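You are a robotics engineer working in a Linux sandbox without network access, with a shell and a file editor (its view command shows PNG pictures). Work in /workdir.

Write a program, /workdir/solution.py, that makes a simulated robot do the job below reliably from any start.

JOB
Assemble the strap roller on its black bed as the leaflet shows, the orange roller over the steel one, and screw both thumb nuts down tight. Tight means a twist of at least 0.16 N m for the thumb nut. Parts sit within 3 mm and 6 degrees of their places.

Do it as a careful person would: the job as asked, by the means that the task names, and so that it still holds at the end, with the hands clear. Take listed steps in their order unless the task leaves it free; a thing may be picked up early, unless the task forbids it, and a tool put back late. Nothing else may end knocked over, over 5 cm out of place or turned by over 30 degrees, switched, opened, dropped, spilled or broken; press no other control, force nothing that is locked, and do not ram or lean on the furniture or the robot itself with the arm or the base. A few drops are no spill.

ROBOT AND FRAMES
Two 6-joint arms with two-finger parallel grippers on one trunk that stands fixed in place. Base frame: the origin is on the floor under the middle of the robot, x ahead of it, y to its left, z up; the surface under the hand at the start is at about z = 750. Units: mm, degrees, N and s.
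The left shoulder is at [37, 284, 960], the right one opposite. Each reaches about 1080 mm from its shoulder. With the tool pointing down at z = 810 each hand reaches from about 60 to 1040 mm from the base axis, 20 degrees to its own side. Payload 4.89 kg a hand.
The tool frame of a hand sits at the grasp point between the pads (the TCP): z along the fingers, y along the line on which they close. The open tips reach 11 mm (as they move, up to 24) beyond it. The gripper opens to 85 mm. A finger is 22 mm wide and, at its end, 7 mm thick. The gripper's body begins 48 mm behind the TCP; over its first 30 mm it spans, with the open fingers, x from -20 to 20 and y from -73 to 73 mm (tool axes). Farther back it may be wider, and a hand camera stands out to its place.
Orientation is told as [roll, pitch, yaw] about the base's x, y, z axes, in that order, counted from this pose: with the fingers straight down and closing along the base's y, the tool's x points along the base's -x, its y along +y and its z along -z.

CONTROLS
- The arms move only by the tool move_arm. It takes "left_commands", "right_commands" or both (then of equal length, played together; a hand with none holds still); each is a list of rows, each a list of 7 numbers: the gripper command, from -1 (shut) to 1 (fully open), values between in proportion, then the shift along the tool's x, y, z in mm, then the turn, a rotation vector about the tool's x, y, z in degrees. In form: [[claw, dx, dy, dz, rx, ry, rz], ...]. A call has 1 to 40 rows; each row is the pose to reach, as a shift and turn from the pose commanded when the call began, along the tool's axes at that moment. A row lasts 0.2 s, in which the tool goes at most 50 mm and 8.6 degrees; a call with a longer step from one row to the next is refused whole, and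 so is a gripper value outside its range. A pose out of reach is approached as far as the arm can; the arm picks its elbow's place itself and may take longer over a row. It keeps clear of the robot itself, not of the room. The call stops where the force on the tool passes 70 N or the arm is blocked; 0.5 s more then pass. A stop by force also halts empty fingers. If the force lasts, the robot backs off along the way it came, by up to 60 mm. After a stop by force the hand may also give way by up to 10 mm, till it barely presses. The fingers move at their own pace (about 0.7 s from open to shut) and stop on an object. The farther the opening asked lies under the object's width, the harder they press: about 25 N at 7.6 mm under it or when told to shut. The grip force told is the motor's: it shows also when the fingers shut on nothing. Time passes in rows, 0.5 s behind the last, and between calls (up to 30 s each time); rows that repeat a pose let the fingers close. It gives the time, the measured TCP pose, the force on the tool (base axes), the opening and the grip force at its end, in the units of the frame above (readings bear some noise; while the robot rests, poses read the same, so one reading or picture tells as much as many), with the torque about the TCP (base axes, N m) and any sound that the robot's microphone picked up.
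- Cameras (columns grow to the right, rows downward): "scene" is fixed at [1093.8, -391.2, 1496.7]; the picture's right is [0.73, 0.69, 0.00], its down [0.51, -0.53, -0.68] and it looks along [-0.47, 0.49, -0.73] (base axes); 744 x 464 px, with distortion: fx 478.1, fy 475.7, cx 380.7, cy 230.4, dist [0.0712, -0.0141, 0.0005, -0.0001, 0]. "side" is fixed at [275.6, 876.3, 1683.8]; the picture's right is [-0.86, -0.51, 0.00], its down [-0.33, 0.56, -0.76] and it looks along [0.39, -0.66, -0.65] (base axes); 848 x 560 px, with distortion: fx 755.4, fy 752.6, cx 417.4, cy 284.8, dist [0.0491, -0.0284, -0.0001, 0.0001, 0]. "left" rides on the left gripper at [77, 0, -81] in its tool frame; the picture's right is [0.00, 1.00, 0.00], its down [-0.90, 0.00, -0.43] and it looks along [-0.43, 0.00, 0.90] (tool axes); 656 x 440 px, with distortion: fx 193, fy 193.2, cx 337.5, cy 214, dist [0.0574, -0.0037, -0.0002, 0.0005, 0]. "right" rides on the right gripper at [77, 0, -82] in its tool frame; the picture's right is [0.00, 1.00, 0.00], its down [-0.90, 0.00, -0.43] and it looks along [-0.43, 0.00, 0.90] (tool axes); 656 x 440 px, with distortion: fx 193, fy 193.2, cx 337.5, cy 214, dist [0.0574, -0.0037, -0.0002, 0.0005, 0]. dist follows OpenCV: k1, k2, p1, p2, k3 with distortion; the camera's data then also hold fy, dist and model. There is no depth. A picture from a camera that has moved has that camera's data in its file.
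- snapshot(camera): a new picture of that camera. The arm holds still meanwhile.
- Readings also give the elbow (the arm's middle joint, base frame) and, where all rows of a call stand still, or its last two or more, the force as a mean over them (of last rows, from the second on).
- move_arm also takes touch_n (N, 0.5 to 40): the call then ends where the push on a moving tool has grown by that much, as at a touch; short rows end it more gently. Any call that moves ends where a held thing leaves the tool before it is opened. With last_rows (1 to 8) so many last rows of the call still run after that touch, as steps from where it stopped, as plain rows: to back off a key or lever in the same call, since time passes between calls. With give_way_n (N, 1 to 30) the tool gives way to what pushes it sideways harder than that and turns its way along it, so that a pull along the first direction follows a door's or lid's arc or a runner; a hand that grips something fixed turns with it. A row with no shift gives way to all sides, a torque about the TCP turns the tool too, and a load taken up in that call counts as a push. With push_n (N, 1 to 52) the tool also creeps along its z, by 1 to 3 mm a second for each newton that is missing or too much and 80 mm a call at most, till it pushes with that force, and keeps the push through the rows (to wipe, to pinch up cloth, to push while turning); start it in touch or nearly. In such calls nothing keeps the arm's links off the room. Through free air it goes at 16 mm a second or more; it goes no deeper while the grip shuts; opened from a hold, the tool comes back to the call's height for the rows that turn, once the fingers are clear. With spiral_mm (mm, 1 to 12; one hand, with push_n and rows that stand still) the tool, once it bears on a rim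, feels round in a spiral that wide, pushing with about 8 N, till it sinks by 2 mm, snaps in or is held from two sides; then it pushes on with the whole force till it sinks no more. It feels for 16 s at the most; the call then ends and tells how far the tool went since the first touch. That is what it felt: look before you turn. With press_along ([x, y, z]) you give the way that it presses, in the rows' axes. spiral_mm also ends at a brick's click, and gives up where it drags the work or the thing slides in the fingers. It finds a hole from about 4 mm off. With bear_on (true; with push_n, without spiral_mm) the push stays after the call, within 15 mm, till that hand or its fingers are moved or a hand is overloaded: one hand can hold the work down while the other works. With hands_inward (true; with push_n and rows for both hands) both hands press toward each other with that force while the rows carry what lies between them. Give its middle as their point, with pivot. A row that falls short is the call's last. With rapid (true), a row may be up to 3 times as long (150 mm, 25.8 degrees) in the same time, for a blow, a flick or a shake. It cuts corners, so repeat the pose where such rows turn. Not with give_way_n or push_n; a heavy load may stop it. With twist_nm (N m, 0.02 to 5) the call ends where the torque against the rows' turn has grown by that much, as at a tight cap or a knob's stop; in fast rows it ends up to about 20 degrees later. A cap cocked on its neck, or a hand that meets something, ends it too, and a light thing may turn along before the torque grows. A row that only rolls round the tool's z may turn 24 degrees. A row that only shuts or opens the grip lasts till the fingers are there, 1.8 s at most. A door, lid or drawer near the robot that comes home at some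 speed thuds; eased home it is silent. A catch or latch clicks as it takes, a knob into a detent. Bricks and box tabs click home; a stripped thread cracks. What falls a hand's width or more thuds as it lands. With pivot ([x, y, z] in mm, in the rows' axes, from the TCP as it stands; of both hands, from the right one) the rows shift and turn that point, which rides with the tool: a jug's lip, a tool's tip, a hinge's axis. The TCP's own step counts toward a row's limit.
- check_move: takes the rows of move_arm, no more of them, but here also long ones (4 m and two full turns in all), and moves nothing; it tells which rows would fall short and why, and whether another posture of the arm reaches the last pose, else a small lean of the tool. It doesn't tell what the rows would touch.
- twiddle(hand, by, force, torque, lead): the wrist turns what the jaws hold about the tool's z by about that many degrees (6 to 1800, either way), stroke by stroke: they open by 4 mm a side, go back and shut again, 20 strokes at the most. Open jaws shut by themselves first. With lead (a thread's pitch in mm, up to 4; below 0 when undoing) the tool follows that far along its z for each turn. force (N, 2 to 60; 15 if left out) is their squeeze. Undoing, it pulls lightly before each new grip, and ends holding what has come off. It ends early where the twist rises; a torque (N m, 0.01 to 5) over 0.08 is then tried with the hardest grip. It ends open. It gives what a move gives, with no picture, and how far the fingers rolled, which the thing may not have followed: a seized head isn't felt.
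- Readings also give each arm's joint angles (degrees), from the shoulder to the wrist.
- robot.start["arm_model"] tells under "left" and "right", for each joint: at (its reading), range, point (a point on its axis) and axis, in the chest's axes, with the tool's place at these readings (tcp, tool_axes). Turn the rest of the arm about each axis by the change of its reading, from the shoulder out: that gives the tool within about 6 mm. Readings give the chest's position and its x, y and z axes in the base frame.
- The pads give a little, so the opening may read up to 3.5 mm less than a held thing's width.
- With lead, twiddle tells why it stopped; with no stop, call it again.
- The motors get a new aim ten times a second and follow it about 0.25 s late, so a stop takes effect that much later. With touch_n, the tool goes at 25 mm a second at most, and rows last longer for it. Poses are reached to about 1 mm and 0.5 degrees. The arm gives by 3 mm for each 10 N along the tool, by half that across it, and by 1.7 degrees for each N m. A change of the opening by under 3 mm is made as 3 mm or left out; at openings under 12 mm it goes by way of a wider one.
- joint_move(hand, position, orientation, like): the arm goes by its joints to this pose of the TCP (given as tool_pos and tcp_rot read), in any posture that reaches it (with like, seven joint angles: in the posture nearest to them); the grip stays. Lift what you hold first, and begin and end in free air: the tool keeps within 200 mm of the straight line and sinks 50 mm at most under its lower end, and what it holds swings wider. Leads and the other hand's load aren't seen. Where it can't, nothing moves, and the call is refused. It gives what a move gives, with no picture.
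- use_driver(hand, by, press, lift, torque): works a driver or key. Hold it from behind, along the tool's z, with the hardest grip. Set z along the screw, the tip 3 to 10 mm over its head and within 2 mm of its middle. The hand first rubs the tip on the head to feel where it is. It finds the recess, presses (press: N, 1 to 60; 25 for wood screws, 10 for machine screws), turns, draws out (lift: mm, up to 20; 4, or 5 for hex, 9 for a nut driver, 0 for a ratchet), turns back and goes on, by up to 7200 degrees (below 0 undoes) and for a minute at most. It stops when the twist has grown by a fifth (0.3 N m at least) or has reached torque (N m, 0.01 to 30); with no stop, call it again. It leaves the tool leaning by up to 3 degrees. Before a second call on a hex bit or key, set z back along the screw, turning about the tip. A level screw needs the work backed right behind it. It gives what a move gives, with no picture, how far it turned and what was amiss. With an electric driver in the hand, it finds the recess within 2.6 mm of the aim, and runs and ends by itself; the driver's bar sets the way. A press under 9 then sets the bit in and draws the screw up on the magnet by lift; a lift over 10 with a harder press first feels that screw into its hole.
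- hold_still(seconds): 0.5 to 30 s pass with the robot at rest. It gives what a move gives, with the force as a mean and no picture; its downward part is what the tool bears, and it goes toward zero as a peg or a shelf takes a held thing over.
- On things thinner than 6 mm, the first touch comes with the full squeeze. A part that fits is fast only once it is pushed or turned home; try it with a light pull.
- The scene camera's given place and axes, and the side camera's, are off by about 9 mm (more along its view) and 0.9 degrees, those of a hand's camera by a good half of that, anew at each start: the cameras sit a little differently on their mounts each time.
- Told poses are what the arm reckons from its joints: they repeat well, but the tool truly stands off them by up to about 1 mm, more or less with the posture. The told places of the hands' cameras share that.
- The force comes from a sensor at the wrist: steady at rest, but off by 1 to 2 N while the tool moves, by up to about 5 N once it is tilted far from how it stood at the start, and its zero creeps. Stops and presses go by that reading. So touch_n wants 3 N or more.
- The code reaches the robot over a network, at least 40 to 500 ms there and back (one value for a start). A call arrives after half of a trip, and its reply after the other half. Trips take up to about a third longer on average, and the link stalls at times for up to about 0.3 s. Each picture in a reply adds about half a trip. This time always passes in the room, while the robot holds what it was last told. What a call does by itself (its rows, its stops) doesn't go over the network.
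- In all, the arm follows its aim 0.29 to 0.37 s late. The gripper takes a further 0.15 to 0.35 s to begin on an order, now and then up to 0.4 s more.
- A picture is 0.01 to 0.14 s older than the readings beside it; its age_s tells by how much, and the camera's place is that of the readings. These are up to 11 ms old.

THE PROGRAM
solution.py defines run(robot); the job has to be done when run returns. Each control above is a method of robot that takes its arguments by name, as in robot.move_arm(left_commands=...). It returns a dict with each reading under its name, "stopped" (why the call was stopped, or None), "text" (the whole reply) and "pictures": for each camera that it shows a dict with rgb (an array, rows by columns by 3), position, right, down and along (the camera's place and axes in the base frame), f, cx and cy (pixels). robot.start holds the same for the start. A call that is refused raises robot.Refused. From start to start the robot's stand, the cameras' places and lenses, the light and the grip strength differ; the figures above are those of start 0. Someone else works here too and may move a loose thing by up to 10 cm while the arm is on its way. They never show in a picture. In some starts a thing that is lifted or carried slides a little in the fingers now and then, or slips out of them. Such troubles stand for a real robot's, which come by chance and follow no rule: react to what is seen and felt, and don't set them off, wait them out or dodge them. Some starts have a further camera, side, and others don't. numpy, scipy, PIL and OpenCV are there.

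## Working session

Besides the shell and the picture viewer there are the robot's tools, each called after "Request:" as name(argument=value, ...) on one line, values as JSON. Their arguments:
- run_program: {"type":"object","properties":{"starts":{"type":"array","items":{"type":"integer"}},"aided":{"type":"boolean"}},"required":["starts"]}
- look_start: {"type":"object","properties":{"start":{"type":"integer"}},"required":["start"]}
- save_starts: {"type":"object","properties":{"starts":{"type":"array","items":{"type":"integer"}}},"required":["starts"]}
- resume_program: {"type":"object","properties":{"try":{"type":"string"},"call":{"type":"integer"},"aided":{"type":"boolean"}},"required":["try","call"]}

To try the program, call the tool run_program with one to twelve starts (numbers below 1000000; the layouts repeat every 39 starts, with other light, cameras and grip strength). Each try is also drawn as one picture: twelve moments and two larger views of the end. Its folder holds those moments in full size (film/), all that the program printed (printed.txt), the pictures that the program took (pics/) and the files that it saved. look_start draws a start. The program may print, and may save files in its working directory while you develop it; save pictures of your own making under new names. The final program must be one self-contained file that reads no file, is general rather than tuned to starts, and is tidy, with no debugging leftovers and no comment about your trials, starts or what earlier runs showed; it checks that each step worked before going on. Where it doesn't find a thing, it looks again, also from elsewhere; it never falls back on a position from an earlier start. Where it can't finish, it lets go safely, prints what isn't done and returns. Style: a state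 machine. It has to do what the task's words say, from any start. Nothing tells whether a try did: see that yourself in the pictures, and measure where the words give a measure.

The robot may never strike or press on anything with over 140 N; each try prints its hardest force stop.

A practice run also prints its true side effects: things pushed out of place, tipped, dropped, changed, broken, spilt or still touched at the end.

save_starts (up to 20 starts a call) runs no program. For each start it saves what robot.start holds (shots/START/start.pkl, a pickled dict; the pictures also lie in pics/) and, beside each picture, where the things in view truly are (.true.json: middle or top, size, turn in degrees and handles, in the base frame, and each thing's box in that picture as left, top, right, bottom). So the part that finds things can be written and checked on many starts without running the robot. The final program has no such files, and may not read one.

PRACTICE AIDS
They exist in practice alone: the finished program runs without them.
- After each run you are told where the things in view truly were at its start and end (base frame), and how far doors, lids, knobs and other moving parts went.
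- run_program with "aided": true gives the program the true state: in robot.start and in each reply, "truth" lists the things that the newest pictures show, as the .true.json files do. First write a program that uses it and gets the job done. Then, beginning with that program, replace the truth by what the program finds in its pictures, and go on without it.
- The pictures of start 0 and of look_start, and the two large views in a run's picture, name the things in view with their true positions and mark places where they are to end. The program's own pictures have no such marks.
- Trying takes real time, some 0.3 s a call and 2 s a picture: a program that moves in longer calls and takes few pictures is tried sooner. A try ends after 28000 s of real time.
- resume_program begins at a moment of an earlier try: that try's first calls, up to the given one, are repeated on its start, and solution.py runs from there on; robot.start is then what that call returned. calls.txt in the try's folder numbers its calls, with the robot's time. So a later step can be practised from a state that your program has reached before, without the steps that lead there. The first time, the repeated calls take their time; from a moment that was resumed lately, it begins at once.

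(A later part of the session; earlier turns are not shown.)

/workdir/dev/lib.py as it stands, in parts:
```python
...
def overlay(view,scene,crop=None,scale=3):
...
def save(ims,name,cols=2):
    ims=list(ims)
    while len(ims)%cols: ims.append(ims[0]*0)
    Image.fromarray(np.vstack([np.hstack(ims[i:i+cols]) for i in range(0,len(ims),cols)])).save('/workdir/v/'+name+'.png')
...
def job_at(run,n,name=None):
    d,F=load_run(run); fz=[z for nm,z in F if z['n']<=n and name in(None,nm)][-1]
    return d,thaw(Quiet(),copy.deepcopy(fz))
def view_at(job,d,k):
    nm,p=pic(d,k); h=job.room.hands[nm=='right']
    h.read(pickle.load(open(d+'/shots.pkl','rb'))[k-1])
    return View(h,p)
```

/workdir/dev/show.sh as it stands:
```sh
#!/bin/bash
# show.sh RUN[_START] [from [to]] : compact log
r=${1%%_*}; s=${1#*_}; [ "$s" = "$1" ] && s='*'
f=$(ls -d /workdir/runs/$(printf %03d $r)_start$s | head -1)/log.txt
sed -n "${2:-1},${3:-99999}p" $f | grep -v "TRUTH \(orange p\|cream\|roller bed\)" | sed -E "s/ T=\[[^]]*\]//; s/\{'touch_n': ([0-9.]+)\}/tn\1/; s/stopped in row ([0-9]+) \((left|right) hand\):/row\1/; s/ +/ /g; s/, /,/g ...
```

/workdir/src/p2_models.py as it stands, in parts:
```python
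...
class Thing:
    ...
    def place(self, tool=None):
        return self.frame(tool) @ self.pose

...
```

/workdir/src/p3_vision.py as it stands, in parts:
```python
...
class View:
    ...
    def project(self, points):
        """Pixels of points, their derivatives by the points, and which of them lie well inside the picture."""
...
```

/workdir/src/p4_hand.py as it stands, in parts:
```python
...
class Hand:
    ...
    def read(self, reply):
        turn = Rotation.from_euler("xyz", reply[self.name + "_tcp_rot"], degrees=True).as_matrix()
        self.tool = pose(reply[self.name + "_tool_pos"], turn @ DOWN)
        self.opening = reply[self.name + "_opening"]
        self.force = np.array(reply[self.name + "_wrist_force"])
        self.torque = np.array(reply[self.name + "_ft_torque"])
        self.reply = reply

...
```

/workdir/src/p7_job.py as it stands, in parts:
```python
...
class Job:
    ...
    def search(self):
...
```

View /workdir/v/a.png

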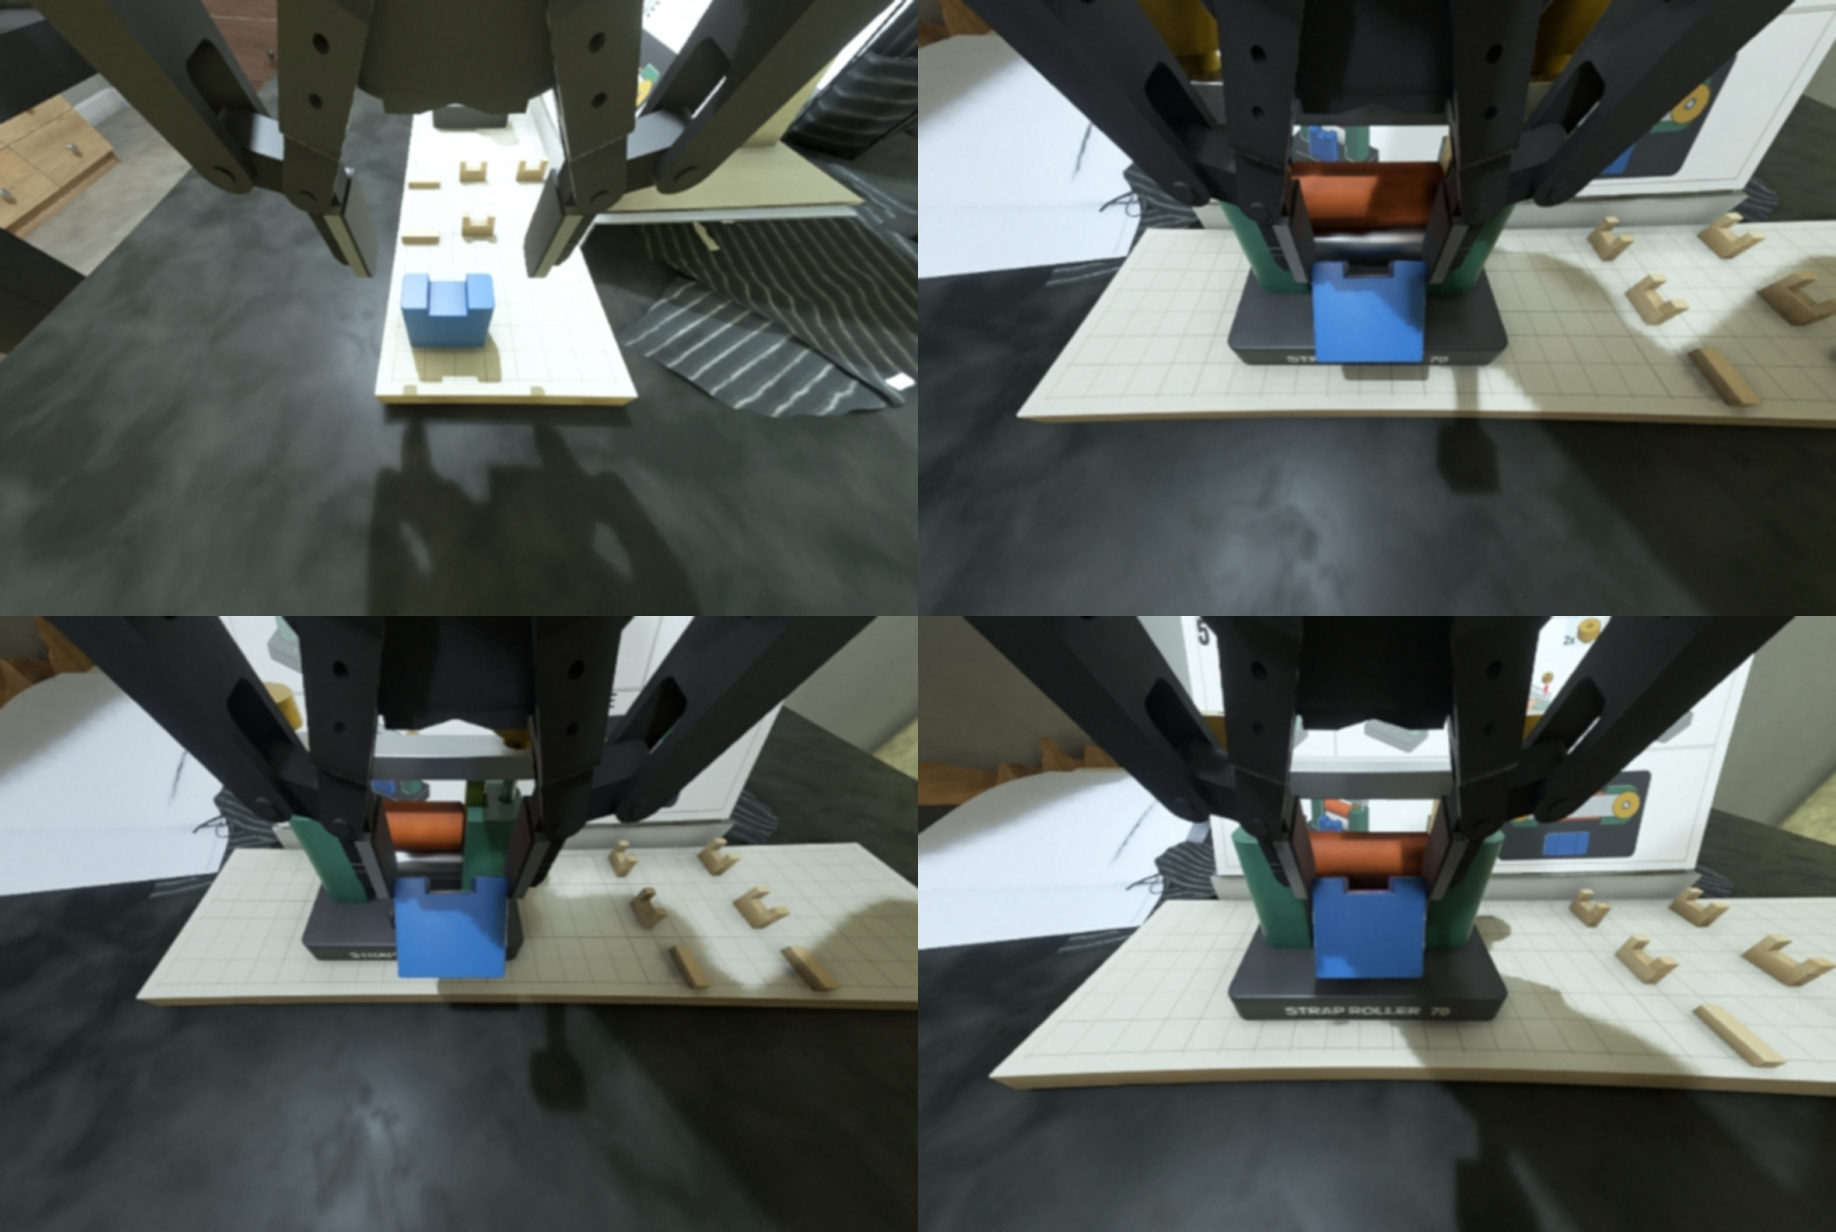

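```bash
cd /workdir && n=$(grep -n "== search .*#303" runs/020_start16/log.txt | cut -d: -f1); dev/show.sh 20_16 $n $((n+330)) | grep -v "^ #.*pic\|TEXT\|make_room" | cut -c1-150 | sed 's/ \[left pressure pad\]//' | head -230
```

```text
== search #303 t=715.2
 #304 t=719.4 move l n=16 p=[729.7,260.6,945.3] r=[0.2,0.2,-45.1] F=[-0.2,0.7,-0.6] o=85.2 
 TRUTH brass pressure pad (750.0,279.0,779.0) -112.0 90
 #307 t=725.1 move l n=17 p=[735.3,251.4,964.4] r=[0.1,-0.1,44.8] F=[-0.3,0.4,-0.6] o=85.2 
 best pad of 6 ev=0.71 [750.06 278.23 779.95 39.3 102.83 102.87] 
 best pad of 4 ev=0.17 [775.18 197.81 875.77 -0.33 3.9 -2.34] 
 best pad of 4 ev=0.72 [750.28 278.45 779.95 89.33 -34.06 -29.72] 
 #310 t=733.1 move l n=12 p=[757.6,277.0,885.0] r=[0.1,-10.1,99.9] F=[-0.4,1.2,-0.8] o=85.2 
 #313 t=740.4 move l n=25 p=[717.6,271.1,898.9] r=[0.0,-20.0,0.1] F=[0.3,0.4,-0.6] o=85.2 
 #316 t=746.2 move l n=17 p=[743.5,281.5,885.1] r=[0.3,-9.9,-100.1] F=[-0.3,0.3,-0.7] o=85.2 
 best pad of 6 ev=0.67 [750.26 278.04 780.26 39.19 102.93 102.96] 
 best pad of 4 ev=0.11 [772.34 197.34 879.08 -2.67 -0.09 -1.73] 
 best pad of 2 ev=0.68 [750.16 277.96 780.53 84.19 -32.15 -32.49] 
== choose #318 t=747.3
 PLAN left pressure pad left w14.0 cost 25.3 lean 45 45 seat=False target [757.73 294.82 788.44 0.01 0.08 -90.01] 5.5s
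== approach #318 t=747.3
 #319 t=765.1 move l n=25 p=[784.9,316.4,839.1] r=[-0.2,45.0,47.9] F=[-1.3,-0.5,-0.1] o=29.6 
 best pad of 1 ev=0.74 [750.36 277.71 780.26 39.2 102.92 102.95] d=[ 0.1 -0.33 -0. 0. 0. -0.01]
 #322 t=767.9 move l n=1 p=[784.9,316.4,839.1] r=[-0.2,45.0,47.9] F=[-1.2,-0.5,-0.1] o=29.6 
== grasp #322 t=767.9
 #323 t=771.5 move l n=14 tn5.0 p=[759.1,287.5,800.1] r=[-0.2,45.0,47.9] F=[-1.3,-0.5,-0.1] o=29.6 
 #324 t=773.2 move l n=2 p=[759.0,287.3,800.3] r=[-0.2,45.0,47.9] F=[-1.1,-0.7,0.1] o=14.0 
 #325 t=775.1 move l n=5 tn15.0 p=[758.8,287.3,824.7] r=[-0.2,45.0,47.9] F=[-1.0,-0.4,-1.6] o=14.0 
== carry #325 t=775.1
 #326 t=779.8 move l n=19 p=[778.8,294.1,818.1] r=[0.0,-45.0,0.0] F=[0.2,1.3,-1.6] o=14.0 
== align #326 t=779.8
 TRUTH brass pressure pad (799.0,295.0,805.0) -180.0 0
 best pad of 1 none
 best pad of 3 ev=0.73 [ -4.57 0.07 23.22 89.11 -89.55 -53.94] d=[ 0.47 0.07 -0.08 0.03 17.12 -0.08]
== replan #328 t=781.0
 PLAN none left pressure pad
== set_down #328 t=781.0
 #329 t=783.9 move l n=7 p=[689.9,294.9,827.4] r=[-0.1,-44.9,0.0] F=[-0.3,1.0,-1.9] o=14.0 
 #330 t=787.4 move l n=14 tn5.0 p=[690.3,294.8,801.0] r=[0.0,-45.2,0.0] F=[0.1,0.8,-0.3] o=14.0 row14 TOUCH
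== release #330 t=787.4
 #331 t=789.1 move l n=2 p=[690.3,294.8,801.0] r=[0.0,-45.2,0.0] F=[0.2,0.7,-0.7] o=24.1 
 #332 t=791.2 move l n=6 p=[651.5,294.7,840.0] r=[0.0,-45.2,0.0] F=[0.1,0.7,-1.6] o=24.1 
== check #332 t=791.2
 TRUTH brass pressure pad (710.0,295.0,788.0) -180.0 0
 best pad of 1 ev=0.77 [710.78 295.33 787.79 -13.48 12.98 -88.72] d=[ 0.79 0.46 -0.09 0.01 -0. 0.42]
== choose #334 t=792.4
 PLAN left pressure pad left w14.0 cost 2.3 lean 14 3 seat=True target [772.94 197.59 876.62 0.03 -0.03 179.65] 0.3s
== approach #334 t=792.4
 #335 t=796.0 move l n=11 p=[729.8,295.3,865.1] r=[-0.2,13.7,0.4] F=[-0.1,0.9,-0.1] o=30.0 
 best pad of 1 ev=0.47 [708.65 294.9 787.8 -14.05 11.89 -81.41] d=[-2.13 -0.43 0.01 0. -0. 7.37]
 best pad of 1 ev=0.47 [707.32 294.82 787.81 -13.9 12.19 -83.41] d=[-1.33 -0.08 0. -0. -0. -2.02]
 #338 t=798.8 move l n=2 p=[728.3,298.0,865.1] r=[-0.1,13.7,7.9] F=[0.0,0.3,-0.6] o=30.0 
== grasp #338 t=798.8
 #339 t=802.5 move l n=14 tn5.0 p=[715.3,295.6,811.2] r=[-0.1,13.7,7.9] F=[0.3,0.6,-0.1] o=30.0 
 #340 t=804.2 move l n=2 p=[715.5,295.9,811.2] r=[-0.1,13.7,7.9] F=[0.4,0.6,0.1] o=14.0 
 #341 t=806.1 move l n=5 tn15.0 p=[714.9,295.6,836.5] r=[-0.1,13.7,7.9] F=[-0.9,0.3,-1.0] o=14.0 
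== carry #341 t=806.1
 #342 t=811.0 move l n=20 p=[773.6,236.4,967.8] r=[0.0,-3.1,89.6] F=[0.2,0.9,-1.2] o=14.0 
== align #342 t=811.0
 TRUTH brass pressure pad (773.0,240.0,945.0) -89.0 17
 best pad of 1 ev=0.34 [ 1.15 0. 22.73 126.95 126.83 1.19] d=[-0.03 0. -1.64 0.01 -4.11 -0.04]
 best pad of 3 ev=0.81 [ -5.81 0. 33.26 104.46 104.34 37.7 ] d=[ -6.99 0. 8.89 -0.02 -42.78 -0.1 ]
== replan #344 t=812.2
 PLAN left pressure pad left w14 cost 3.9 lean 3 40 seat=True target [772.94 197.59 876.62 0.02 0.02 -0.35] 0.0s
== carry #344 t=812.2
 #345 t=821.6 move l n=40 p=[772.7,145.8,932.8] r=[8.1,36.9,-77.2] F=[0.1,2.0,-1.4] o=14.0 
 #346 t=822.8 move l n=2 p=[772.0,140.2,933.5] r=[0.3,39.8,-90.1] F=[0.2,1.8,-0.9] o=14.0 
== align #346 t=822.8
 TRUTH brass pressure pad (773.0,155.0,914.0) 91.0 26
 best pad of 1 ev=0.86 [ -5.7 0. 33.38 104.66 104.28 37.58] d=[ 0.11 -0. 0.12 0.02 0.12 -0.13]
 best pad of 3 ev=0.71 [ -9.79 -0.08 38.55 103.52 103.2 38.95] d=[-3.98 -0.09 5.29 0.02 -1.6 -0.1 ]
 best bed of 1 ev=0.71 [760.02 153.27 774.69 0.01 0. -0.43] d=[-0.32 -1.06 0.08 -0.02 -0.02 -0.07]
 #349 t=826.8 move l n=7 p=[772.5,179.5,921.5] r=[0.2,39.7,-90.7] F=[0.7,1.7,-0.9] o=14.0 
 #350 t=827.9 move l n=1 p=[772.6,179.6,921.4] r=[0.2,39.7,-90.7] F=[0.5,1.8,-0.9] o=14.0 
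 #351 t=829.1 move l n=2 p=[772.1,180.6,920.7] r=[0.0,39.3,-90.8] F=[0.2,1.1,-1.2] o=14.0 
 settled err [-0.27 0.39 -0.38 -0.18 0.03 -0.07]
== lower #351 t=829.1
 #352 t=832.2 move l n=11 tn5.0 p=[772.4,180.7,902.6] r=[0.0,39.3,-90.8] F=[0.1,1.4,-1.3] o=14.0 
 TROUBLE Trouble('the part has swung in the fingers')
left pressure pad: the part has swung in the fingers
== recover #352 t=832.2
 #353 t=834.1 move l n=5 tn15.0 p=[772.2,181.0,927.4] r=[0.0,39.3,-90.8] F=[-0.5,2.1,-1.5] o=14.0 
== carry #353 t=834.1
 #354 t=837.2 move l n=11 p=[772.0,140.0,933.5] r=[0.0,39.3,-90.8] F=[0.1,1.9,-1.2] o=14.0 
== align #354 t=837.2
 TRUTH brass pressure pad (772.0,154.0,914.0) 90.0 26
 best pad of 1 ev=0.85 [ -5.65 0. 33.34 104.79 104.21 37.52] d=[ 0.05 -0. -0.04 0.02 0.06 -0.11]
 best pad of 3 ev=0.85 [ -8.58 -0. 37.27 104.5 103.86 37.91] d=[-2.88 -0.01 3.89 0.03 -0.44 -0.14]
 best bed of 1 ev=0.73 [760.33 153.01 774.63 0.01 0.01 -0.22] d=[ 0.36 -0.1 -0.06 0. 0. 0.29]
 #357 t=841.2 move l n=7 p=[772.6,179.5,921.7] r=[0.0,39.3,-90.8] F=[0.1,2.2,-1.0] o=14.0 
 #358 t=842.3 move l n=1 p=[772.7,179.6,921.7] r=[0.0,39.3,-90.8] F=[0.0,2.0,-1.0] o=14.0 
 #359 t=843.5 move l n=2 p=[772.4,180.7,920.2] r=[0.0,39.3,-90.3] F=[-0.4,2.2,-1.3] o=14.0 
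 settled err [-0.2 0.3 -0.78 -0.12 -0.03 0.23]
== lower #359 t=843.5
 #360 t=846.7 move l n=11 tn5.0 p=[772.6,180.7,902.5] r=[0.0,39.3,-90.3] F=[-0.3,0.6,-0.7] o=14.0 
 TROUBLE Trouble('the part has swung in the fingers')
left pressure pad: the part has swung in the fingers
== recover #360 t=846.7
 #361 t=848.6 move l n=5 tn15.0 p=[772.7,181.1,927.4] r=[0.0,39.3,-90.3] F=[0.3,1.8,-1.9] o=14.0 
== carry #361 t=848.6
 #362 t=851.7 move l n=11 p=[772.0,139.5,933.3] r=[0.0,39.3,-90.3] F=[-0.1,1.8,-1.9] o=14.0 
== align #362 t=851.7
 best pad of 1 ev=0.82 [ -5.6 0. 33.27 104.88 104.19 37.46] d=[ 0.05 -0. -0.07 0.01 0.05 -0.06]
 best pad of 3 ev=0.83 [ -9.69 -0.12 38.18 103.4 102.64 39.31] d=[-4.04 -0.12 4.84 0.02 -2.29 -0.1 ]
 best bed of 1 ev=0.73 [760.23 153.06 774.56 0.01 0.01 -0.36] d=[-0.11 0.12 -0.07 -0. -0. -0.14]
 #365 t=855.6 move l n=7 p=[772.9,180.3,921.0] r=[0.0,39.3,-90.8] F=[-0.3,2.2,-1.8] o=14.0 
 #366 t=856.7 move l n=1 p=[772.9,180.2,921.0] r=[0.0,39.3,-90.8] F=[-0.1,2.1,-1.9] o=14.0 
 settled err [ 0.32 -0.34 0.17 -0.06 -0.06 -0.03]
== lower #366 t=856.7
 #367 t=859.8 move l n=11 tn5.0 p=[772.7,180.5,902.3] r=[-0.1,39.3,-90.9] F=[-1.2,1.4,-0.9] o=14.0 
 TROUBLE Trouble('the part has swung in the fingers')
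left pressure pad: the part has swung in the fingers
== recover #367 t=859.8
 #368 t=861.7 move l n=5 tn15.0 p=[772.9,180.5,927.1] r=[0.0,39.3,-90.8] F=[0.3,1.4,-2.3] o=14.0 
== carry #368 t=861.7
 #369 t=864.8 move l n=11 p=[772.1,140.2,932.7] r=[0.0,39.3,-90.8] F=[-0.1,1.7,-1.5] o=14.0 
== align #369 t=864.8
 TRUTH brass pressure pad (773.0,154.0,913.0) 90.0 26
 best pad of 1 ev=0.83 [ -5.56 0. 33.2 104.93 104.18 37.43] d=[ 0.04 -0. -0.07 0.01 0.04 -0.03]
 best pad of 3 ev=0.86 [ -7.4 -0.01 35.33 104.12 103.25 38.49] d=[-1.8 -0.02 2.06 0.02 -1.31 -0.09]
 best bed of 1 ev=0.73 [760.05 152.75 774.57 0. 0. -0.14] d=[-0.12 -0.36 0.01 -0. -0.01 0.27]
 #372 t=868.7 move l n=7 p=[772.5,179.8,920.9] r=[0.0,39.3,-90.9] F=[0.1,1.5,-1.2] o=14.0 
 #373 t=869.8 move l n=1 p=[772.6,179.9,921.1] r=[0.0,39.3,-90.8] F=[0.1,1.3,-1.4] o=14.0 
 settled err [ 0.25 -0.42 0.33 -0.02 -0.06 -0.29]
== lower #373 t=869.8
 #374 t=872.9 move l n=11 tn5.0 p=[772.8,180.0,901.7] r=[0.0,39.3,-90.8] F=[-0.7,1.7,-1.5] o=14.0 
 TROUBLE Trouble('the part has swung in the fingers')
left pressure pad: the part has swung in the fingers
== recover #374 t=872.9
 #375 t=874.8 move l n=5 tn15.0 p=[772.7,180.2,927.3] r=[0.0,39.3,-90.8] F=[-0.2,1.6,-1.6] o=14.0 
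== carry #375 t=874.8
 #376 t=877.9 move l n=11 p=[772.6,139.9,932.6] r=[0.0,39.3,-90.8] F=[-0.2,1.9,-1.6] o=14.0 
== align #376 t=877.9
 best pad of 1 ev=0.83 [ -5.5 0. 33.15 104.93 104.15 37.45] d=[ 0.06 -0. -0.05 0. -0.02 -0.01]
 best pad of 3 ev=0.86 [ -7.34 -0.01 35.27 104.11 103.22 38.52] d=[-1.78 -0.02 2.07 0.01 -1.38 -0.08]
 best bed of 1 ev=0.71 [760.33 153. 774.52 0. -0. -0.43] d=[ 0.28 0.26 -0.05 0. -0.01 -0.31]
 #379 t=882.0 move l n=7 p=[773.3,180.3,921.0] r=[0.0,39.3,-90.8] F=[-0.3,1.4,-0.5] o=14.0 
 #380 t=883.1 move l n=1 p=[773.3,180.2,921.1] r=[0.0,39.3,-90.8] F=[-0.4,1.6,-0.7] o=14.0 
 #381 t=884.4 move l n=2 p=[773.3,180.2,921.1] r=[0.0,39.3,-90.8] F=[-0.3,1.4,-0.7] o=14.0 
 settled err [ 0.5 -0.29 0.46 -0.05 -0.06 0.08]
== lower #381 t=884.4
 #382 t=887.5 move l n=11 tn5.0 p=[772.8,180.1,901.3] r=[0.0,39.3,-90.8] F=[0.0,0.7,-0.8] o=14.0 
 TROUBLE Trouble('the part has swung in the fingers')
left pressure pad: the part has swung in the fingers
== recover #382 t=887.5
 #383 t=889.4 move l n=5 tn15.0 p=[772.7,180.6,926.1] r=[0.0,39.3,-90.8] F=[-0.3,2.0,-1.7] o=14.0 
== carry #383 t=889.4
 #384 t=892.5 move l n=11 p=[772.3,140.0,933.1] r=[0.0,39.3,-90.8] F=[-0.3,2.2,-1.8] o=14.0 
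== align #384 t=892.5
 best pad of 1 ev=0.85 [ -5.47 0. 33.08 105. 104.14 37.4 ] d=[ 0.04 0. -0.07 0.01 0.05 -0.04]
 best pad of 3 ev=0.86 [ -7.87 -0.01 35.95 104.06 103.16 38.58] d=[-2.37 -0.02 2.8 0.01 -1.44 -0.07]
 best bed of 1 ev=0.73 [760.46 152.81 774.54 0. 0.01 -0.02] d=[ 0.18 -0.26 0.02 -0. 0.01 0.46]
 #387 t=896.5 move l n=7 p=[773.3,180.2,920.8] r=[0.0,39.3,-90.8] F=[-0.6,1.5,-1.0] o=14.0 
 #388 t=897.5 move l n=1 p=[773.3,180.1,920.9] r=[0.0,39.3,-90.8] F=[-0.7,1.4,-0.9] o=14.0 
 settled err [ 0.57 -0.27 0.3 0. -0.09 -0.33]
== lower #388 t=897.5
 #389 t=900.6 move l n=11 tn5.0 p=[772.9,180.2,901.5] r=[-0.1,39.3,-90.9] F=[-1.4,1.7,-0.7] o=14.0 
 TROUBLE Trouble('the part has swung in the fingers')
left pressure pad: the part has swung in the fingers
== recover #389 t=900.6
 #390 t=902.5 move l n=5 tn15.0 p=[773.0,180.5,926.6] r=[0.0,39.3,-90.3] F=[0.4,1.8,-1.8] o=14.0 
== carry #390 t=902.5
 #391 t=905.6 move l n=11 p=[772.5,140.0,932.8] r=[0.0,39.3,-90.3] F=[0.6,2.1,-1.8] o=14.0 
== align #391 t=905.6
 best pad of 1 ev=0.84 [ -5.41 0. 33.03 104.99 104.14 37.41] d=[ 0.06 -0. -0.05 -0. -0.01 0. ]
 best pad of 3 ev=0.85 [ -8.35 -0.02 36.66 104.06 103.11 38.61] d=[-2.89 -0.02 3.58 0.01 -1.53 -0.05]
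 best bed of 1 ev=0.74 [760.26 152.97 774.57 0.01 0.01 -0.25] d=[-0.23 0.12 0.03 0. 0. -0.21]
 #394 t=909.5 move l n=7 p=[772.8,179.9,920.7] r=[-0.1,39.3,-90.9] F=[0.3,1.5,-1.0] o=14.0 
 #395 t=910.6 move l n=1 p=[772.8,179.8,920.7] r=[-0.1,39.3,-90.9] F=[0.2,1.6,-1.0] o=14.0 
 #396 t=911.9 move l n=2 p=[772.6,181.0,920.9] r=[-0.1,39.3,-90.9] F=[-0.1,1.4,-1.4] o=14.0 
 settled err [ 0.01 0.5 0.35 -0.02 -0.02 -0.14]
== lower #396 t=911.9
 #397 t=915.0 move l n=11 tn5.0 p=[772.7,180.5,901.7] r=[-0.1,39.3,-90.8] F=[0.0,-0.1,0.7] o=14.0 
 TROUBLE Trouble('the part has swung in the fingers')
left pressure pad: the part has swung in the fingers
== recover #397 t=915.0
 #398 t=916.9 move l n=5 tn15.0 p=[772.7,180.8,926.5] r=[0.0,39.3,-90.8] F=[0.1,2.2,-1.6] o=14.0 
== carry #398 t=916.9
 #399 t=920.0 move l n=11 p=[772.2,139.5,932.2] r=[-0.1,39.3,-90.9] F=[0.3,1.7,-1.3] o=14.0 
== align #399 t=920.0
 TRUTH brass pressure pad (772.0,153.0,913.0) 89.0 26
 best pad of 1 ev=0.86 [ -5.37 0. 32.96 105.02 104.12 37.39] d=[ 0.04 -0. -0.07 0. 0.02 -0.03]
 best pad of 3 ev=0.85 [ -8.35 -0.03 36.6 103.98 103.05 38.7 ] d=[-2.95 -0.03 3.57 0.01 -1.63 -0.04]
 best bed of 1 ev=0.74 [760.44 152.91 774.58 0. 0.01 -0.07] d=[ 0.18 -0.03 0.01 -0.01 -0. 0.19]
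 #402 t=924.0 move l n=7 p=[772.6,180.0,920.3] r=[-0.1,39.3,-90.9] F=[0.2,0.9,-1.5] o=14.0 
 #403 t=925.1 move l n=1 p=[772.6,179.9,920.3] r=[-0.1,39.3,-90.9] F=[0.1,0.9,-1.7] o=14.0 
 settled err [-0.1 -0.65 -0.19 0.01 -0.03 -0.32]
== lower #403 t=925.1
 #404 t=928.2 move l n=11 tn5.0 p=[772.9,180.2,901.7] r=[-0.1,39.3,-90.9] F=[0.3,1.2,-1.5] o=14.0 
 TROUBLE Trouble('the part has swung in the fingers')
left pressure pad: the part has swung in the fingers
== recover #404 t=928.2
 #405 t=930.1 move l n=5 tn15.0 p=[773.0,180.5,926.8] r=[0.0,39.3,-90.8] F=[0.5,1.4,-1.5] o=14.0 
== carry #405 t=930.1
 #406 t=933.2 move l n=11 p=[772.3,140.6,932.2] r=[-0.1,39.3,-90.9] F=[0.5,1.5,-1.9] o=14.0 
== align #406 t=933.2
 TRUTH brass pressure pad (773.0,154.0,912.0) 89.0 26
 best pad of 1 ev=0.85 [ -5.32 0. 32.91 105.02 104.13 37.38] d=[ 0.05 -0. -0.05 -0. 0.01 0. ]
 best pad of 3 ev=0.85 [ -8.3 -0.02 36.55 104. 103.05 38.68] d=[-2.94 -0.02 3.59 0.01 -1.63 -0.03]
 best bed of 1 ev=0.71 [760.23 153.24 774.58 0. 0.01 -0.08] d=[-0.21 0.33 0. -0. 0. -0.02]
 #409 t=937.1 move l n=7 p=[772.9,180.1,919.9] r=[-0.1,39.3,-90.9] F=[0.7,1.7,-1.3] o=14.0 
 #410 t=938.2 move l n=1 p=[772.9,180.3,920.2] r=[-0.1,39.3,-90.9] F=[0.8,1.7,-1.3] o=14.0 
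 #411 t=939.5 move l n=2 p=[772.7,181.3,920.2] r=[-0.1,39.3,-90.3] F=[0.6,1.5,-1.2] o=14.0 
 settled err [ 0.12 0.38 -0.22 0.02 -0.03 0.28]
== lower #411 t=939.5
 #412 t=942.5 move l n=11 tn5.0 p=[772.7,181.4,903.3] r=[0.0,39.4,-90.3] F=[0.5,1.3,2.3] o=14.0 
 height -2.09 off [ 0.12 0.53 -2.09 0.12 -0.1 0.21]
== release #412 t=942.5
 #413 t=944.2 move l n=2 p=[772.7,181.3,901.5] r=[0.0,39.4,-90.3] F=[0.0,1.5,-1.0] o=24.1 
 #414 t=946.3 move l n=6 p=[772.7,146.1,944.0] r=[0.0,39.4,-90.3] F=[-0.7,1.6,-1.3] o=24.1 
== check #414 t=946.3
 TRUTH brass pressure pad (773.0,192.0,875.0) 89.0 43
 best bed of 1 ev=0.74 [760.24 153.06 774.54 0. 0.01 -0.28] d=[ 0.01 -0.16 -0.05 -0. 0. -0.22]
 best pad of 1 ev=0.42 [773.22 199.44 875.12 -0.66 0.41 0.21] d=[ 0.43 1.26 0.62 -0.78 0.5 0.05]
 TROUBLE Trouble('the part is not in its seat')
left pressure pad: the part is not in its seat
== recover #416 t=947.5
 #417 t=949.2 move l n=2 p=[772.8,146.0,944.2] r=[0.0,39.4,-90.3] F=[-0.9,1.4,-1.5] o=24.1 
 #418 t=951.3 move l n=6 p=[771.7,111.2,986.8] r=[0.0,39.4,-90.3] F=[0.1,1.8,-1.2] o=24.1 
== choose #418 t=951.3
== search #418 t=951.3
 #419 t=954.4 move l n=11 p=[761.3,199.3,964.0] r=[0.2,0.1,-45.2] F=[0.2,0.6,-0.6] o=84.8 
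 #422 t=960.2 move l n=17 p=[765.2,193.6,944.8] r=[-3.6,-2.0,45.1] F=[0.5,0.4,-0.6] o=84.8 
 best pad of 6 ev=0.11 [680.04 73.87 764.68 -0.08 0.01 89.89] 
 best pad of 4 ev=0.19 [772.31 194.41 880.09 -0.05 -1.14 0.09] 
 best pad of 5 ev=0.62 [ 773.65 190.93 875.52 -142.34 -0.16 -4.15] 
 #425 t=967.3 move l n=10 p=[779.4,199.0,962.6] r=[-0.2,-9.9,100.1] F=[-0.6,0.5,-0.6] o=84.8 
 #428 t=973.0 move l n=17 p=[765.9,183.3,962.9] r=[0.0,-20.0,0.1] F=[0.2,1.0,-1.4] o=84.8 
 #431 t=978.8 move l n=17 p=[765.5,184.7,962.8] r=[0.2,-9.9,-100.0] F=[0.1,0.1,-0.5] o=84.8 
 best pad of 0 none
 best pad of 4 ev=0.21 [773.84 197.46 883.38 5.85 1.82 -3.16] 
 best pad of 2 ev=0.61 [773.22 191.35 875.86 3.05 168.04 61.4 ] 
== choose #433 t=979.9
 PLAN left pressure pad left w14.0 cost 5.8 lean 18 23 seat=True target [772.85 197.44 876.54 0.01 -0. 179.72] 0.7s
== approach #433 t=979.9
```

```bash
cd /workdir && dev/show.sh 20_14 255 322 | grep -v "TEXT\|make_room" | cut -c1-150; grep "TRUTH brass" runs/020_start14/log.txt | tail -5; cat runs/020_start14/printed.txt | tail -30; ls runs/020_start14
```

```text
 #136 t=310.3 move l n=1 p=[822.5,98.4,914.0] r=[0.2,-0.5,-90.4] F=[-0.3,-0.2,0.0] o=14.1 
 #137 t=311.5 move l n=2 p=[821.9,97.6,913.8] r=[0.2,-0.5,-90.4] F=[0.4,-0.3,-0.2] o=14.1 
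 settled err [-0.05 -0.18 -0.41 0.11 -0.09 -0.13]
== lower [left pressure pad] #137 t=311.5
 #138 t=314.4 move l n=11 tn5.0 p=[821.8,97.6,900.6] r=[0.2,-0.6,-90.4] F=[-0.1,-0.9,1.4] o=14.1 row11 TOUCH
 height 1.39 off [-0.11 -0.18 1.39 0.01 -0.09 -0.13]
== release [left pressure pad] #138 t=314.4
 #139 t=316.1 move l n=2 p=[821.8,97.6,900.7] r=[0.2,-0.6,-90.4] F=[0.2,-0.6,0.5] o=23.6 
 #140 t=318.1 move l n=6 p=[821.9,98.3,955.2] r=[0.2,-0.6,-90.4] F=[-0.3,-0.4,0.1] o=23.6 
== check [left pressure pad] #140 t=318.1
 #142 pic 29 left [821.9,98.2,955.0] [-0.1,-0.4,0.1]
 TRUTH brass pressure pad (822.0,98.0,876.0) -90.0 1
 best bed of 1 ev=0.64 [809.96 54.51 773.9 -0.02 0.01 -0.05] d=[ 0.1 -0.22 -0.03 -0.03 0.01 0.14]
 best pad of 1 ev=0.54 [821.22 98.07 877.24 -0.14 -0.29 -0.38] d=[-0.67 0.23 -0.08 -0.16 -0.2 -0.06]
 CHECK left pressure pad off [-0.52 -0.38 -0.01 -0.01 -0.02 0.17] seated True
== choose [right pressure pad] #142 t=319.2
 PLAN right pressure pad left w14.0 cost 1.9 lean 3 3 seat=True target [822.23 11.7 875.91 -0.02 0.01 -0.05] 0.2s
== approach [right pressure pad] #142 t=319.2
 #143 t=322.6 move l n=10 p=[772.3,-67.5,867.5] r=[0.0,-3.1,-90.0] F=[0.0,-0.2,0.3] o=29.6 
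 #145 pic 30 left [772.4,-67.5,867.6] [-0.1,-0.1,0.0]
 best pad of 1 ev=0.57 [772.85 -71.84 788.13 -0.01 -0.04 0.49] d=[-0.01 0.23 0.01 -0. 0. 0.32]
 best pad of 1 ev=0.57 [772.85 -71.84 788.13 -0.01 -0.04 0.5 ] d=[-0. -0. 0. -0. 0. 0.02]
 #146 t=325.0 move l n=1 p=[772.5,-67.4,867.6] r=[0.0,-3.2,-89.5] F=[-0.1,-0.3,0.3] o=29.6 
== grasp [right pressure pad] #146 t=325.0
 #147 t=328.6 move l n=14 tn5.0 p=[773.2,-70.6,812.4] r=[0.0,-3.2,-89.5] F=[-0.3,-0.6,0.0] o=29.6 
 #148 t=330.4 move l n=2 p=[773.3,-70.5,812.5] r=[0.0,-3.2,-89.5] F=[0.1,-0.3,0.1] o=14.1 
 #149 t=332.2 move l n=5 tn15.0 p=[773.3,-70.5,837.5] r=[0.0,-3.2,-89.5] F=[0.5,-0.3,-1.1] o=14.1 
== carry [right pressure pad] #149 t=332.2
 #150 t=335.9 move l n=14 p=[822.2,-27.0,966.9] r=[0.0,-3.2,-90.0] F=[-0.3,-0.4,-0.9] o=14.1 
== align [right pressure pad] #150 t=335.9
 #152 pic 31 left [822.2,-27.0,967.3] [-0.1,-0.5,-0.8]
 TRUTH brass pressure pad (822.0,-29.0,943.0) -90.0 0
 best pad of 1 ev=0.46 [ -0.85 -0. 24.11 -125.37 -125.42 4.15] d=[-0.88 -0. -0.29 -0. 0.56 0.01]
 best pad of 3 ev=0.57 [ -2.07 -0.12 25.58 -126.36 -126.46 1.99] d=[-2.09 -0.12 1.18 0. -1.43 0.03]
 best bed of 1 ev=0.63 [810.1 54.83 773.86 0.03 0. -0.14] d=[ 0.15 0.32 -0.04 0.05 -0. -0.09]
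 #153 t=340.5 move l n=11 p=[822.6,15.3,916.0] r=[-0.1,-1.7,-90.0] F=[0.0,-0.5,0.0] o=14.1 
 #154 t=341.5 move l n=1 p=[822.6,15.3,916.1] r=[-0.1,-1.7,-90.0] F=[-0.1,-0.2,0.2] o=14.1 
 settled err [ 0.14 0.35 -0.25 0.03 0.05 0.1 ]
== lower [right pressure pad] #154 t=341.5
 #155 t=344.7 move l n=11 tn5.0 p=[822.8,14.7,900.7] r=[-0.1,-1.7,-90.0] F=[-0.2,0.0,0.9] o=14.1 row11 TOUCH
 height -0.65 off [ 0.32 -0.24 -0.65 0.03 0.05 0.1 ]
== release [right pressure pad] #155 t=344.7
 #156 t=346.4 move l n=2 p=[822.8,14.6,900.7] r=[-0.1,-1.7,-90.0] F=[-0.3,0.0,-0.1] o=23.6 
 #157 t=348.4 move l n=6 p=[823.1,16.5,955.5] r=[-0.1,-1.7,-90.0] F=[0.1,0.0,-0.6] o=23.6 
== check [right pressure pad] #157 t=348.4
 #159 pic 32 left [823.0,16.5,955.4] [0.0,0.1,-0.5]
 TRUTH brass pressure pad (822.0,14.0,876.0) -90.0 1
 best bed of 1 ev=0.64 [810.08 54.79 773.98 0.02 0.03 -0.09] d=[-0.01 -0.01 0.11 -0.02 0.02 0.06]
 best pad of 1 ev=0.64 [822.39 12.28 875.03 0.41 -0.06 -0.08] d=[-0.25 0.41 -0.16 0.35 -0.11 -0.04]
 CHECK right pressure pad off [ 0.08 0.3 0.09 -0.02 0.01 -0.03] seated True
== choose [bridge bar] #159 t=349.5
 PLAN bridge bar left w24.0 cost 1.9 lean 7 7 seat=True target [ 822.13 54.73 895.97 -0.15 -179.97 -0.03] 0.4s
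== approach [bridge bar] #159 t=349.5
 #160 t=353.0 move l n=9 p=[753.9,-181.1,856.5] r=[0.1,-7.2,-90.0] F=[0.0,0.0,0.2] o=39.5 
 #162 pic 33 left [754.1,-180.9,856.7] [0.1,-0.2,0.1]
 best bridge of 1 ev=0.64 [ 755.1 -190.61 787.76 -0.01 -0.03 -0.19] d=[ 0.17 -0.4 0.1 -0.02 -0. -0.23]
 best bridge of 1 ev=0.64 [ 755.1 -190.61 787.78 -0.02 -0.03 -0.19] d=[ 0. 0. 0.01 -0. -0. -0. ]
 #163 t=355.5 move l n=1 p=[755.2,-181.2,856.8] r=[0.1,-7.3,-90.0] F=[0.0,0.5,0.1] o=39.5 
== grasp [bridge bar] #163 t=355.5
 #164 t=359.1 move l n=14 tn5.0 p=[754.5,-188.6,802.3] r=[0.1,-7.3,-90.0] F=[0.2,0.2,0.1] o=39.5 
 #165 t=360.9 move l n=2 p=[754.8,-188.3,802.6] r=[0.0,-7.7,-90.4] F=[0.2,-0.3,-0.3] o=23.9 
 #166 t=362.7 move l n=5 tn15.0 p=[754.7,-188.6,827.1] r=[0.0,-7.6,-90.4] F=[0.4,-0.3,-2.0] o=23.9 
== carry [bridge bar] #166 t=362.7
 #167 t=365.2 move l n=8 p=[780.2,-110.4,868.9] r=[0.0,-7.6,-90.4] F=[0.0,0.2,-1.6] o=23.9 
 INJECT drop bridge [ 780.18 -112.68 854.06 0.3 179.96 0.14]
 #168 t=366.6 move l n=2 p=[780.3,-110.5,868.8] r=[0.0,-7.6,-90.4] F=[0.1,0.1,-0.7] o=31.2 
      TRUTH brass pressure pad (821.0, 58.0, 903.0) -90.0 0
      TRUTH brass pressure pad (822.0, 98.0, 876.0) -90.0 1
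      TRUTH brass pressure pad (822.0, -29.0, 943.0) -90.0 0
      TRUTH brass pressure pad (822.0, 14.0, 876.0) -90.0 1
      TRUTH brass pressure pad (823.0, 14.0, 876.0) -90.0 1
calls.txt
film
film.png
log.txt
pics
printed.txt
shots.pkl
solution.py
states.pkl
```

```bash
cd /workdir && cat > dev/t23.py <<'EOF'
exec(open('dev/lib.py').read())
import re
def cases(runs,state,kind):
    for r in runs:
        for f in sorted(glob.glob(f'/workdir/runs/{r}_start*/log.txt')):
            L=open(f).read(); run=r+'_'+f.split('start')[1].split('/')[0]
            for m in re.finditer(r'== '+state+r' \[(.*?)\] #(\d+).*\n((?:(?!==).*\n)*)',L):
                if kind in m.group(1):
                    k=re.search(r'pic (\d+)',m.group(3))
                    yield run,int(m.group(2)),int(k.group(1)),m.group(3),L[:m.end()]
if __name__=='__main__':
  ims=[]
  for run,n,k,txt,_ in cases(['019','020'],'align','pad'):
    if run=='020_16' and 346<n<420: continue
    d,job=job_at(run,n,'align'); v=view_at(job,d,k); part=job.part
    b=re.findall(r'best pad of (\d+) (?:ev=([\d.]+) .*d=\[([^\]]*)\]|none)',txt)
    print(len(ims),run,n,[(e,np.array(x.split(),float)[[0,2,4]] if x else None) for _,e,x in b[:2]],re.findall(r'TRUTH brass.*\) (.*)',txt)[:1])
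    u=v.project(part.place(v.tool)[:3,3][None])[0][0].astype(int)
    c=(u[0]-22,u[1]-32,u[0]+22,u[1]+32)
    ims.append(np.vstack([overlay(v,[],c,4),overlay(v,[part],c,4)]))
  save(ims[:40],'a',10)
EOF
python3 dev/t23.py
```

```text
0 019_10 147 [('0.72', array([ 0.02,  0.52, -0.41])), ('0.73', array([-1.41,  2.34,  0.38]))] ['-90.0 0']
1 019_10 166 [('0.74', array([0.05, 0.34, 1.66])), ('0.70', array([-1.29,  2.06,  2.94]))] ['-89.0 0']
2 019_3 134 [('0.58', array([-0.31, -0.04,  1.26])), ('0.68', array([-1.64,  1.6 ,  1.77]))] ['90.0 0']
3 019_3 152 [('0.69', array([-0.62,  0.09,  0.37])), ('0.72', array([-1.17,  0.77,  0.6 ]))] ['-90.0 0']
4 019_4 137 [('0.56', array([-0.04, -0.16,  0.43])), ('0.57', array([-1.47,  1.72,  1.65]))] ['-90.0 0']
5 019_4 155 [('0.71', array([-0.44,  0.05,  1.11])), ('0.70', array([-0.29, -0.25,  0.28]))] ['-89.0 1']
6 019_5 137 [('0.68', array([-0.26, -0.49,  0.74])), ('0.69', array([-0.79,  0.23,  0.89]))] ['-89.0 0']
7 019_5 156 [('0.68', array([-0.05, -0.04, -1.25])), ('0.73', array([-1.35,  1.64, -1.24]))] ['-89.0 1']
8 019_6 134 [('0.63', array([-0.16,  0.34,  1.14])), ('0.64', array([-1.6 ,  2.16,  1.8 ]))] ['-90.0 0']
9 019_6 152 [('0.70', array([-0.4 ,  0.03,  0.77])), ('0.72', array([-1.58,  1.52,  1.43]))] ['-90.0 0']
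10 019_7 131 [('0.62', array([-0.23,  0.33,  0.57])), ('0.44', array([ -3.82,  -2.41, -17.78]))] ['90.0 0']
11 019_7 157 [('0.66', array([ 0.28, -0.  ,  0.09])), ('0.67', array([ 1.81, -2.49, -1.58]))] ['-91.0 0']
12 019_8 131 [('0.65', array([0.1 , 0.21, 0.03])), ('0.54', array([ -4.96,  -8.94, -33.54]))] ['90.0 1']
13 019_8 148 [('0.71', array([-0.28,  0.28,  0.88])), ('0.70', array([-1.63,  2.08,  2.25]))] ['-90.0 0']
14 019_9 133 [('0.65', array([ 0.43, -0.2 , -0.66])), ('0.64', array([-0.25,  0.66,  0.03]))] ['-90.0 0']
15 019_9 150 [('0.66', array([-0.26,  0.19,  0.6 ])), ('0.71', array([-1.42,  1.72,  1.47]))] ['-90.0 0']
16 020_11 273 [('0.53', array([-0.07,  0.37,  0.15])), ('0.60', array([-1.44,  2.27,  0.7 ]))] ['90.0 0']
17 020_11 308 [('0.60', array([-0.1 ,  0.18, -0.23])), ('0.67', array([-1.82,  2.39,  1.63]))] ['-90.0 0']
18 020_12 259 [('0.65', array([-0.03, -0.22,  0.69])), ('0.46', array([ -6.24,  -4.88, -39.01]))] ['-90.0 0']
19 020_12 304 [('0.83', array([-0.01, -0.4 , -1.03])), ('0.80', array([-1.49,  1.25, -4.49]))] ['-120.0 90']
20 020_12 323 [('0.46', array([-0.56, -0.08, -0.63])), ('0.44', array([ 2.44, -0.72,  8.84]))] ['-30.0 1']
21 020_12 341 [('0.65', array([-0.32,  0.07,  1.42])), ('0.65', array([-0.72,  0.72,  2.31]))] ['-90.0 0']
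22 020_13 201 [('0.69', array([-0.22,  0.15,  0.87])), ('0.71', array([-1.58,  1.87,  3.04]))] ['-90.0 0']
23 020_13 264 [('0.66', array([ 0.2 ,  0.12, -0.12])), ('0.70', array([-1.28,  2.08, -0.34]))] ['-90.0 0']
24 020_14 132 [('0.51', array([-0.53, -1.02,  0.73])), ('0.46', array([ -6.09,  -9.38, -48.73]))] ['-90.0 0']
25 020_14 150 [('0.46', array([-0.88, -0.29,  0.56])), ('0.57', array([-2.09,  1.18, -1.43]))] ['-90.0 0']
26 020_15 201 [('0.64', array([-0.23,  0.2 ,  1.39])), ('0.69', array([-1.78,  2.16,  1.97]))] ['-90.0 0']
27 020_15 283 [('0.79', array([ 0.27, -0.01,  0.97])), ('0.77', array([ 1.  , -0.7 ,  2.86]))] ['-150.0 180']
28 020_15 301 [('0.71', array([-0.25, -0.19, -0.15])), ('0.76', array([ 1.95, -3.3 , -3.83]))] ['-90.0 179']
29 020_16 326 [('', None), ('0.73', array([ 0.47, -0.08, 17.12]))] ['-180.0 0']
30 020_16 342 [('0.34', array([-0.03, -1.64, -4.11])), ('0.81', array([ -6.99,   8.89, -42.78]))] ['-89.0 17']
31 020_16 346 [('0.86', array([0.11, 0.12, 0.12])), ('0.71', array([-3.98,  5.29, -1.6 ]))] ['91.0 26']
32 020_16 441 [('0.49', array([-0.64,  0.01, -0.81])), ('0.76', array([ -6.7 ,   0.84, -19.17]))] ['-91.0 3']
33 020_16 444 [('0.84', array([-0.13,  0.19,  0.02])), ('0.84', array([-3.44,  5.95,  5.29]))] ['-91.0 17']
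34 020_17 221 [('0.70', array([-0.03, -0.52, -0.01])), ('0.80', array([-1.62,  1.5 ,  0.82]))] ['-90.0 0']
35 020_17 307 [('0.71', array([ 0.02, -0.31,  0.42])), ('0.67', array([-1.6 ,  1.82,  1.19]))] ['89.0 0']
36 020_19 186 [('0.60', array([0.02, 1.  , 1.67])), ('0.84', array([-3.97,  1.76, -9.77]))] ['90.0 2']
37 020_19 189 [('0.71', array([-0.23, -0.23,  0.21])), ('0.77', array([-3.82,  6.45,  5.61]))] ['90.0 12']
38 020_19 192 [('0.78', array([-0.02, -0.01, -0.01])), ('', None)] ['90.0 6']
39 020_19 262 [('0.70', array([-0.47, -0.4 , -1.19])), ('0.70', array([-3.3 ,  3.03, -2.54]))] ['61.0 2']
40 020_19 279 [('0.53', array([ 0.3 ,  0.36, -0.43])), ('0.57', array([-1.49,  2.77,  0.77]))] ['-90.0 0']
41 020_19 296 [('0.74', array([-0.52, -0.1 ,  1.  ])), ('0.76', array([-1.69,  1.53,  1.59]))] ['-90.0 1']
```

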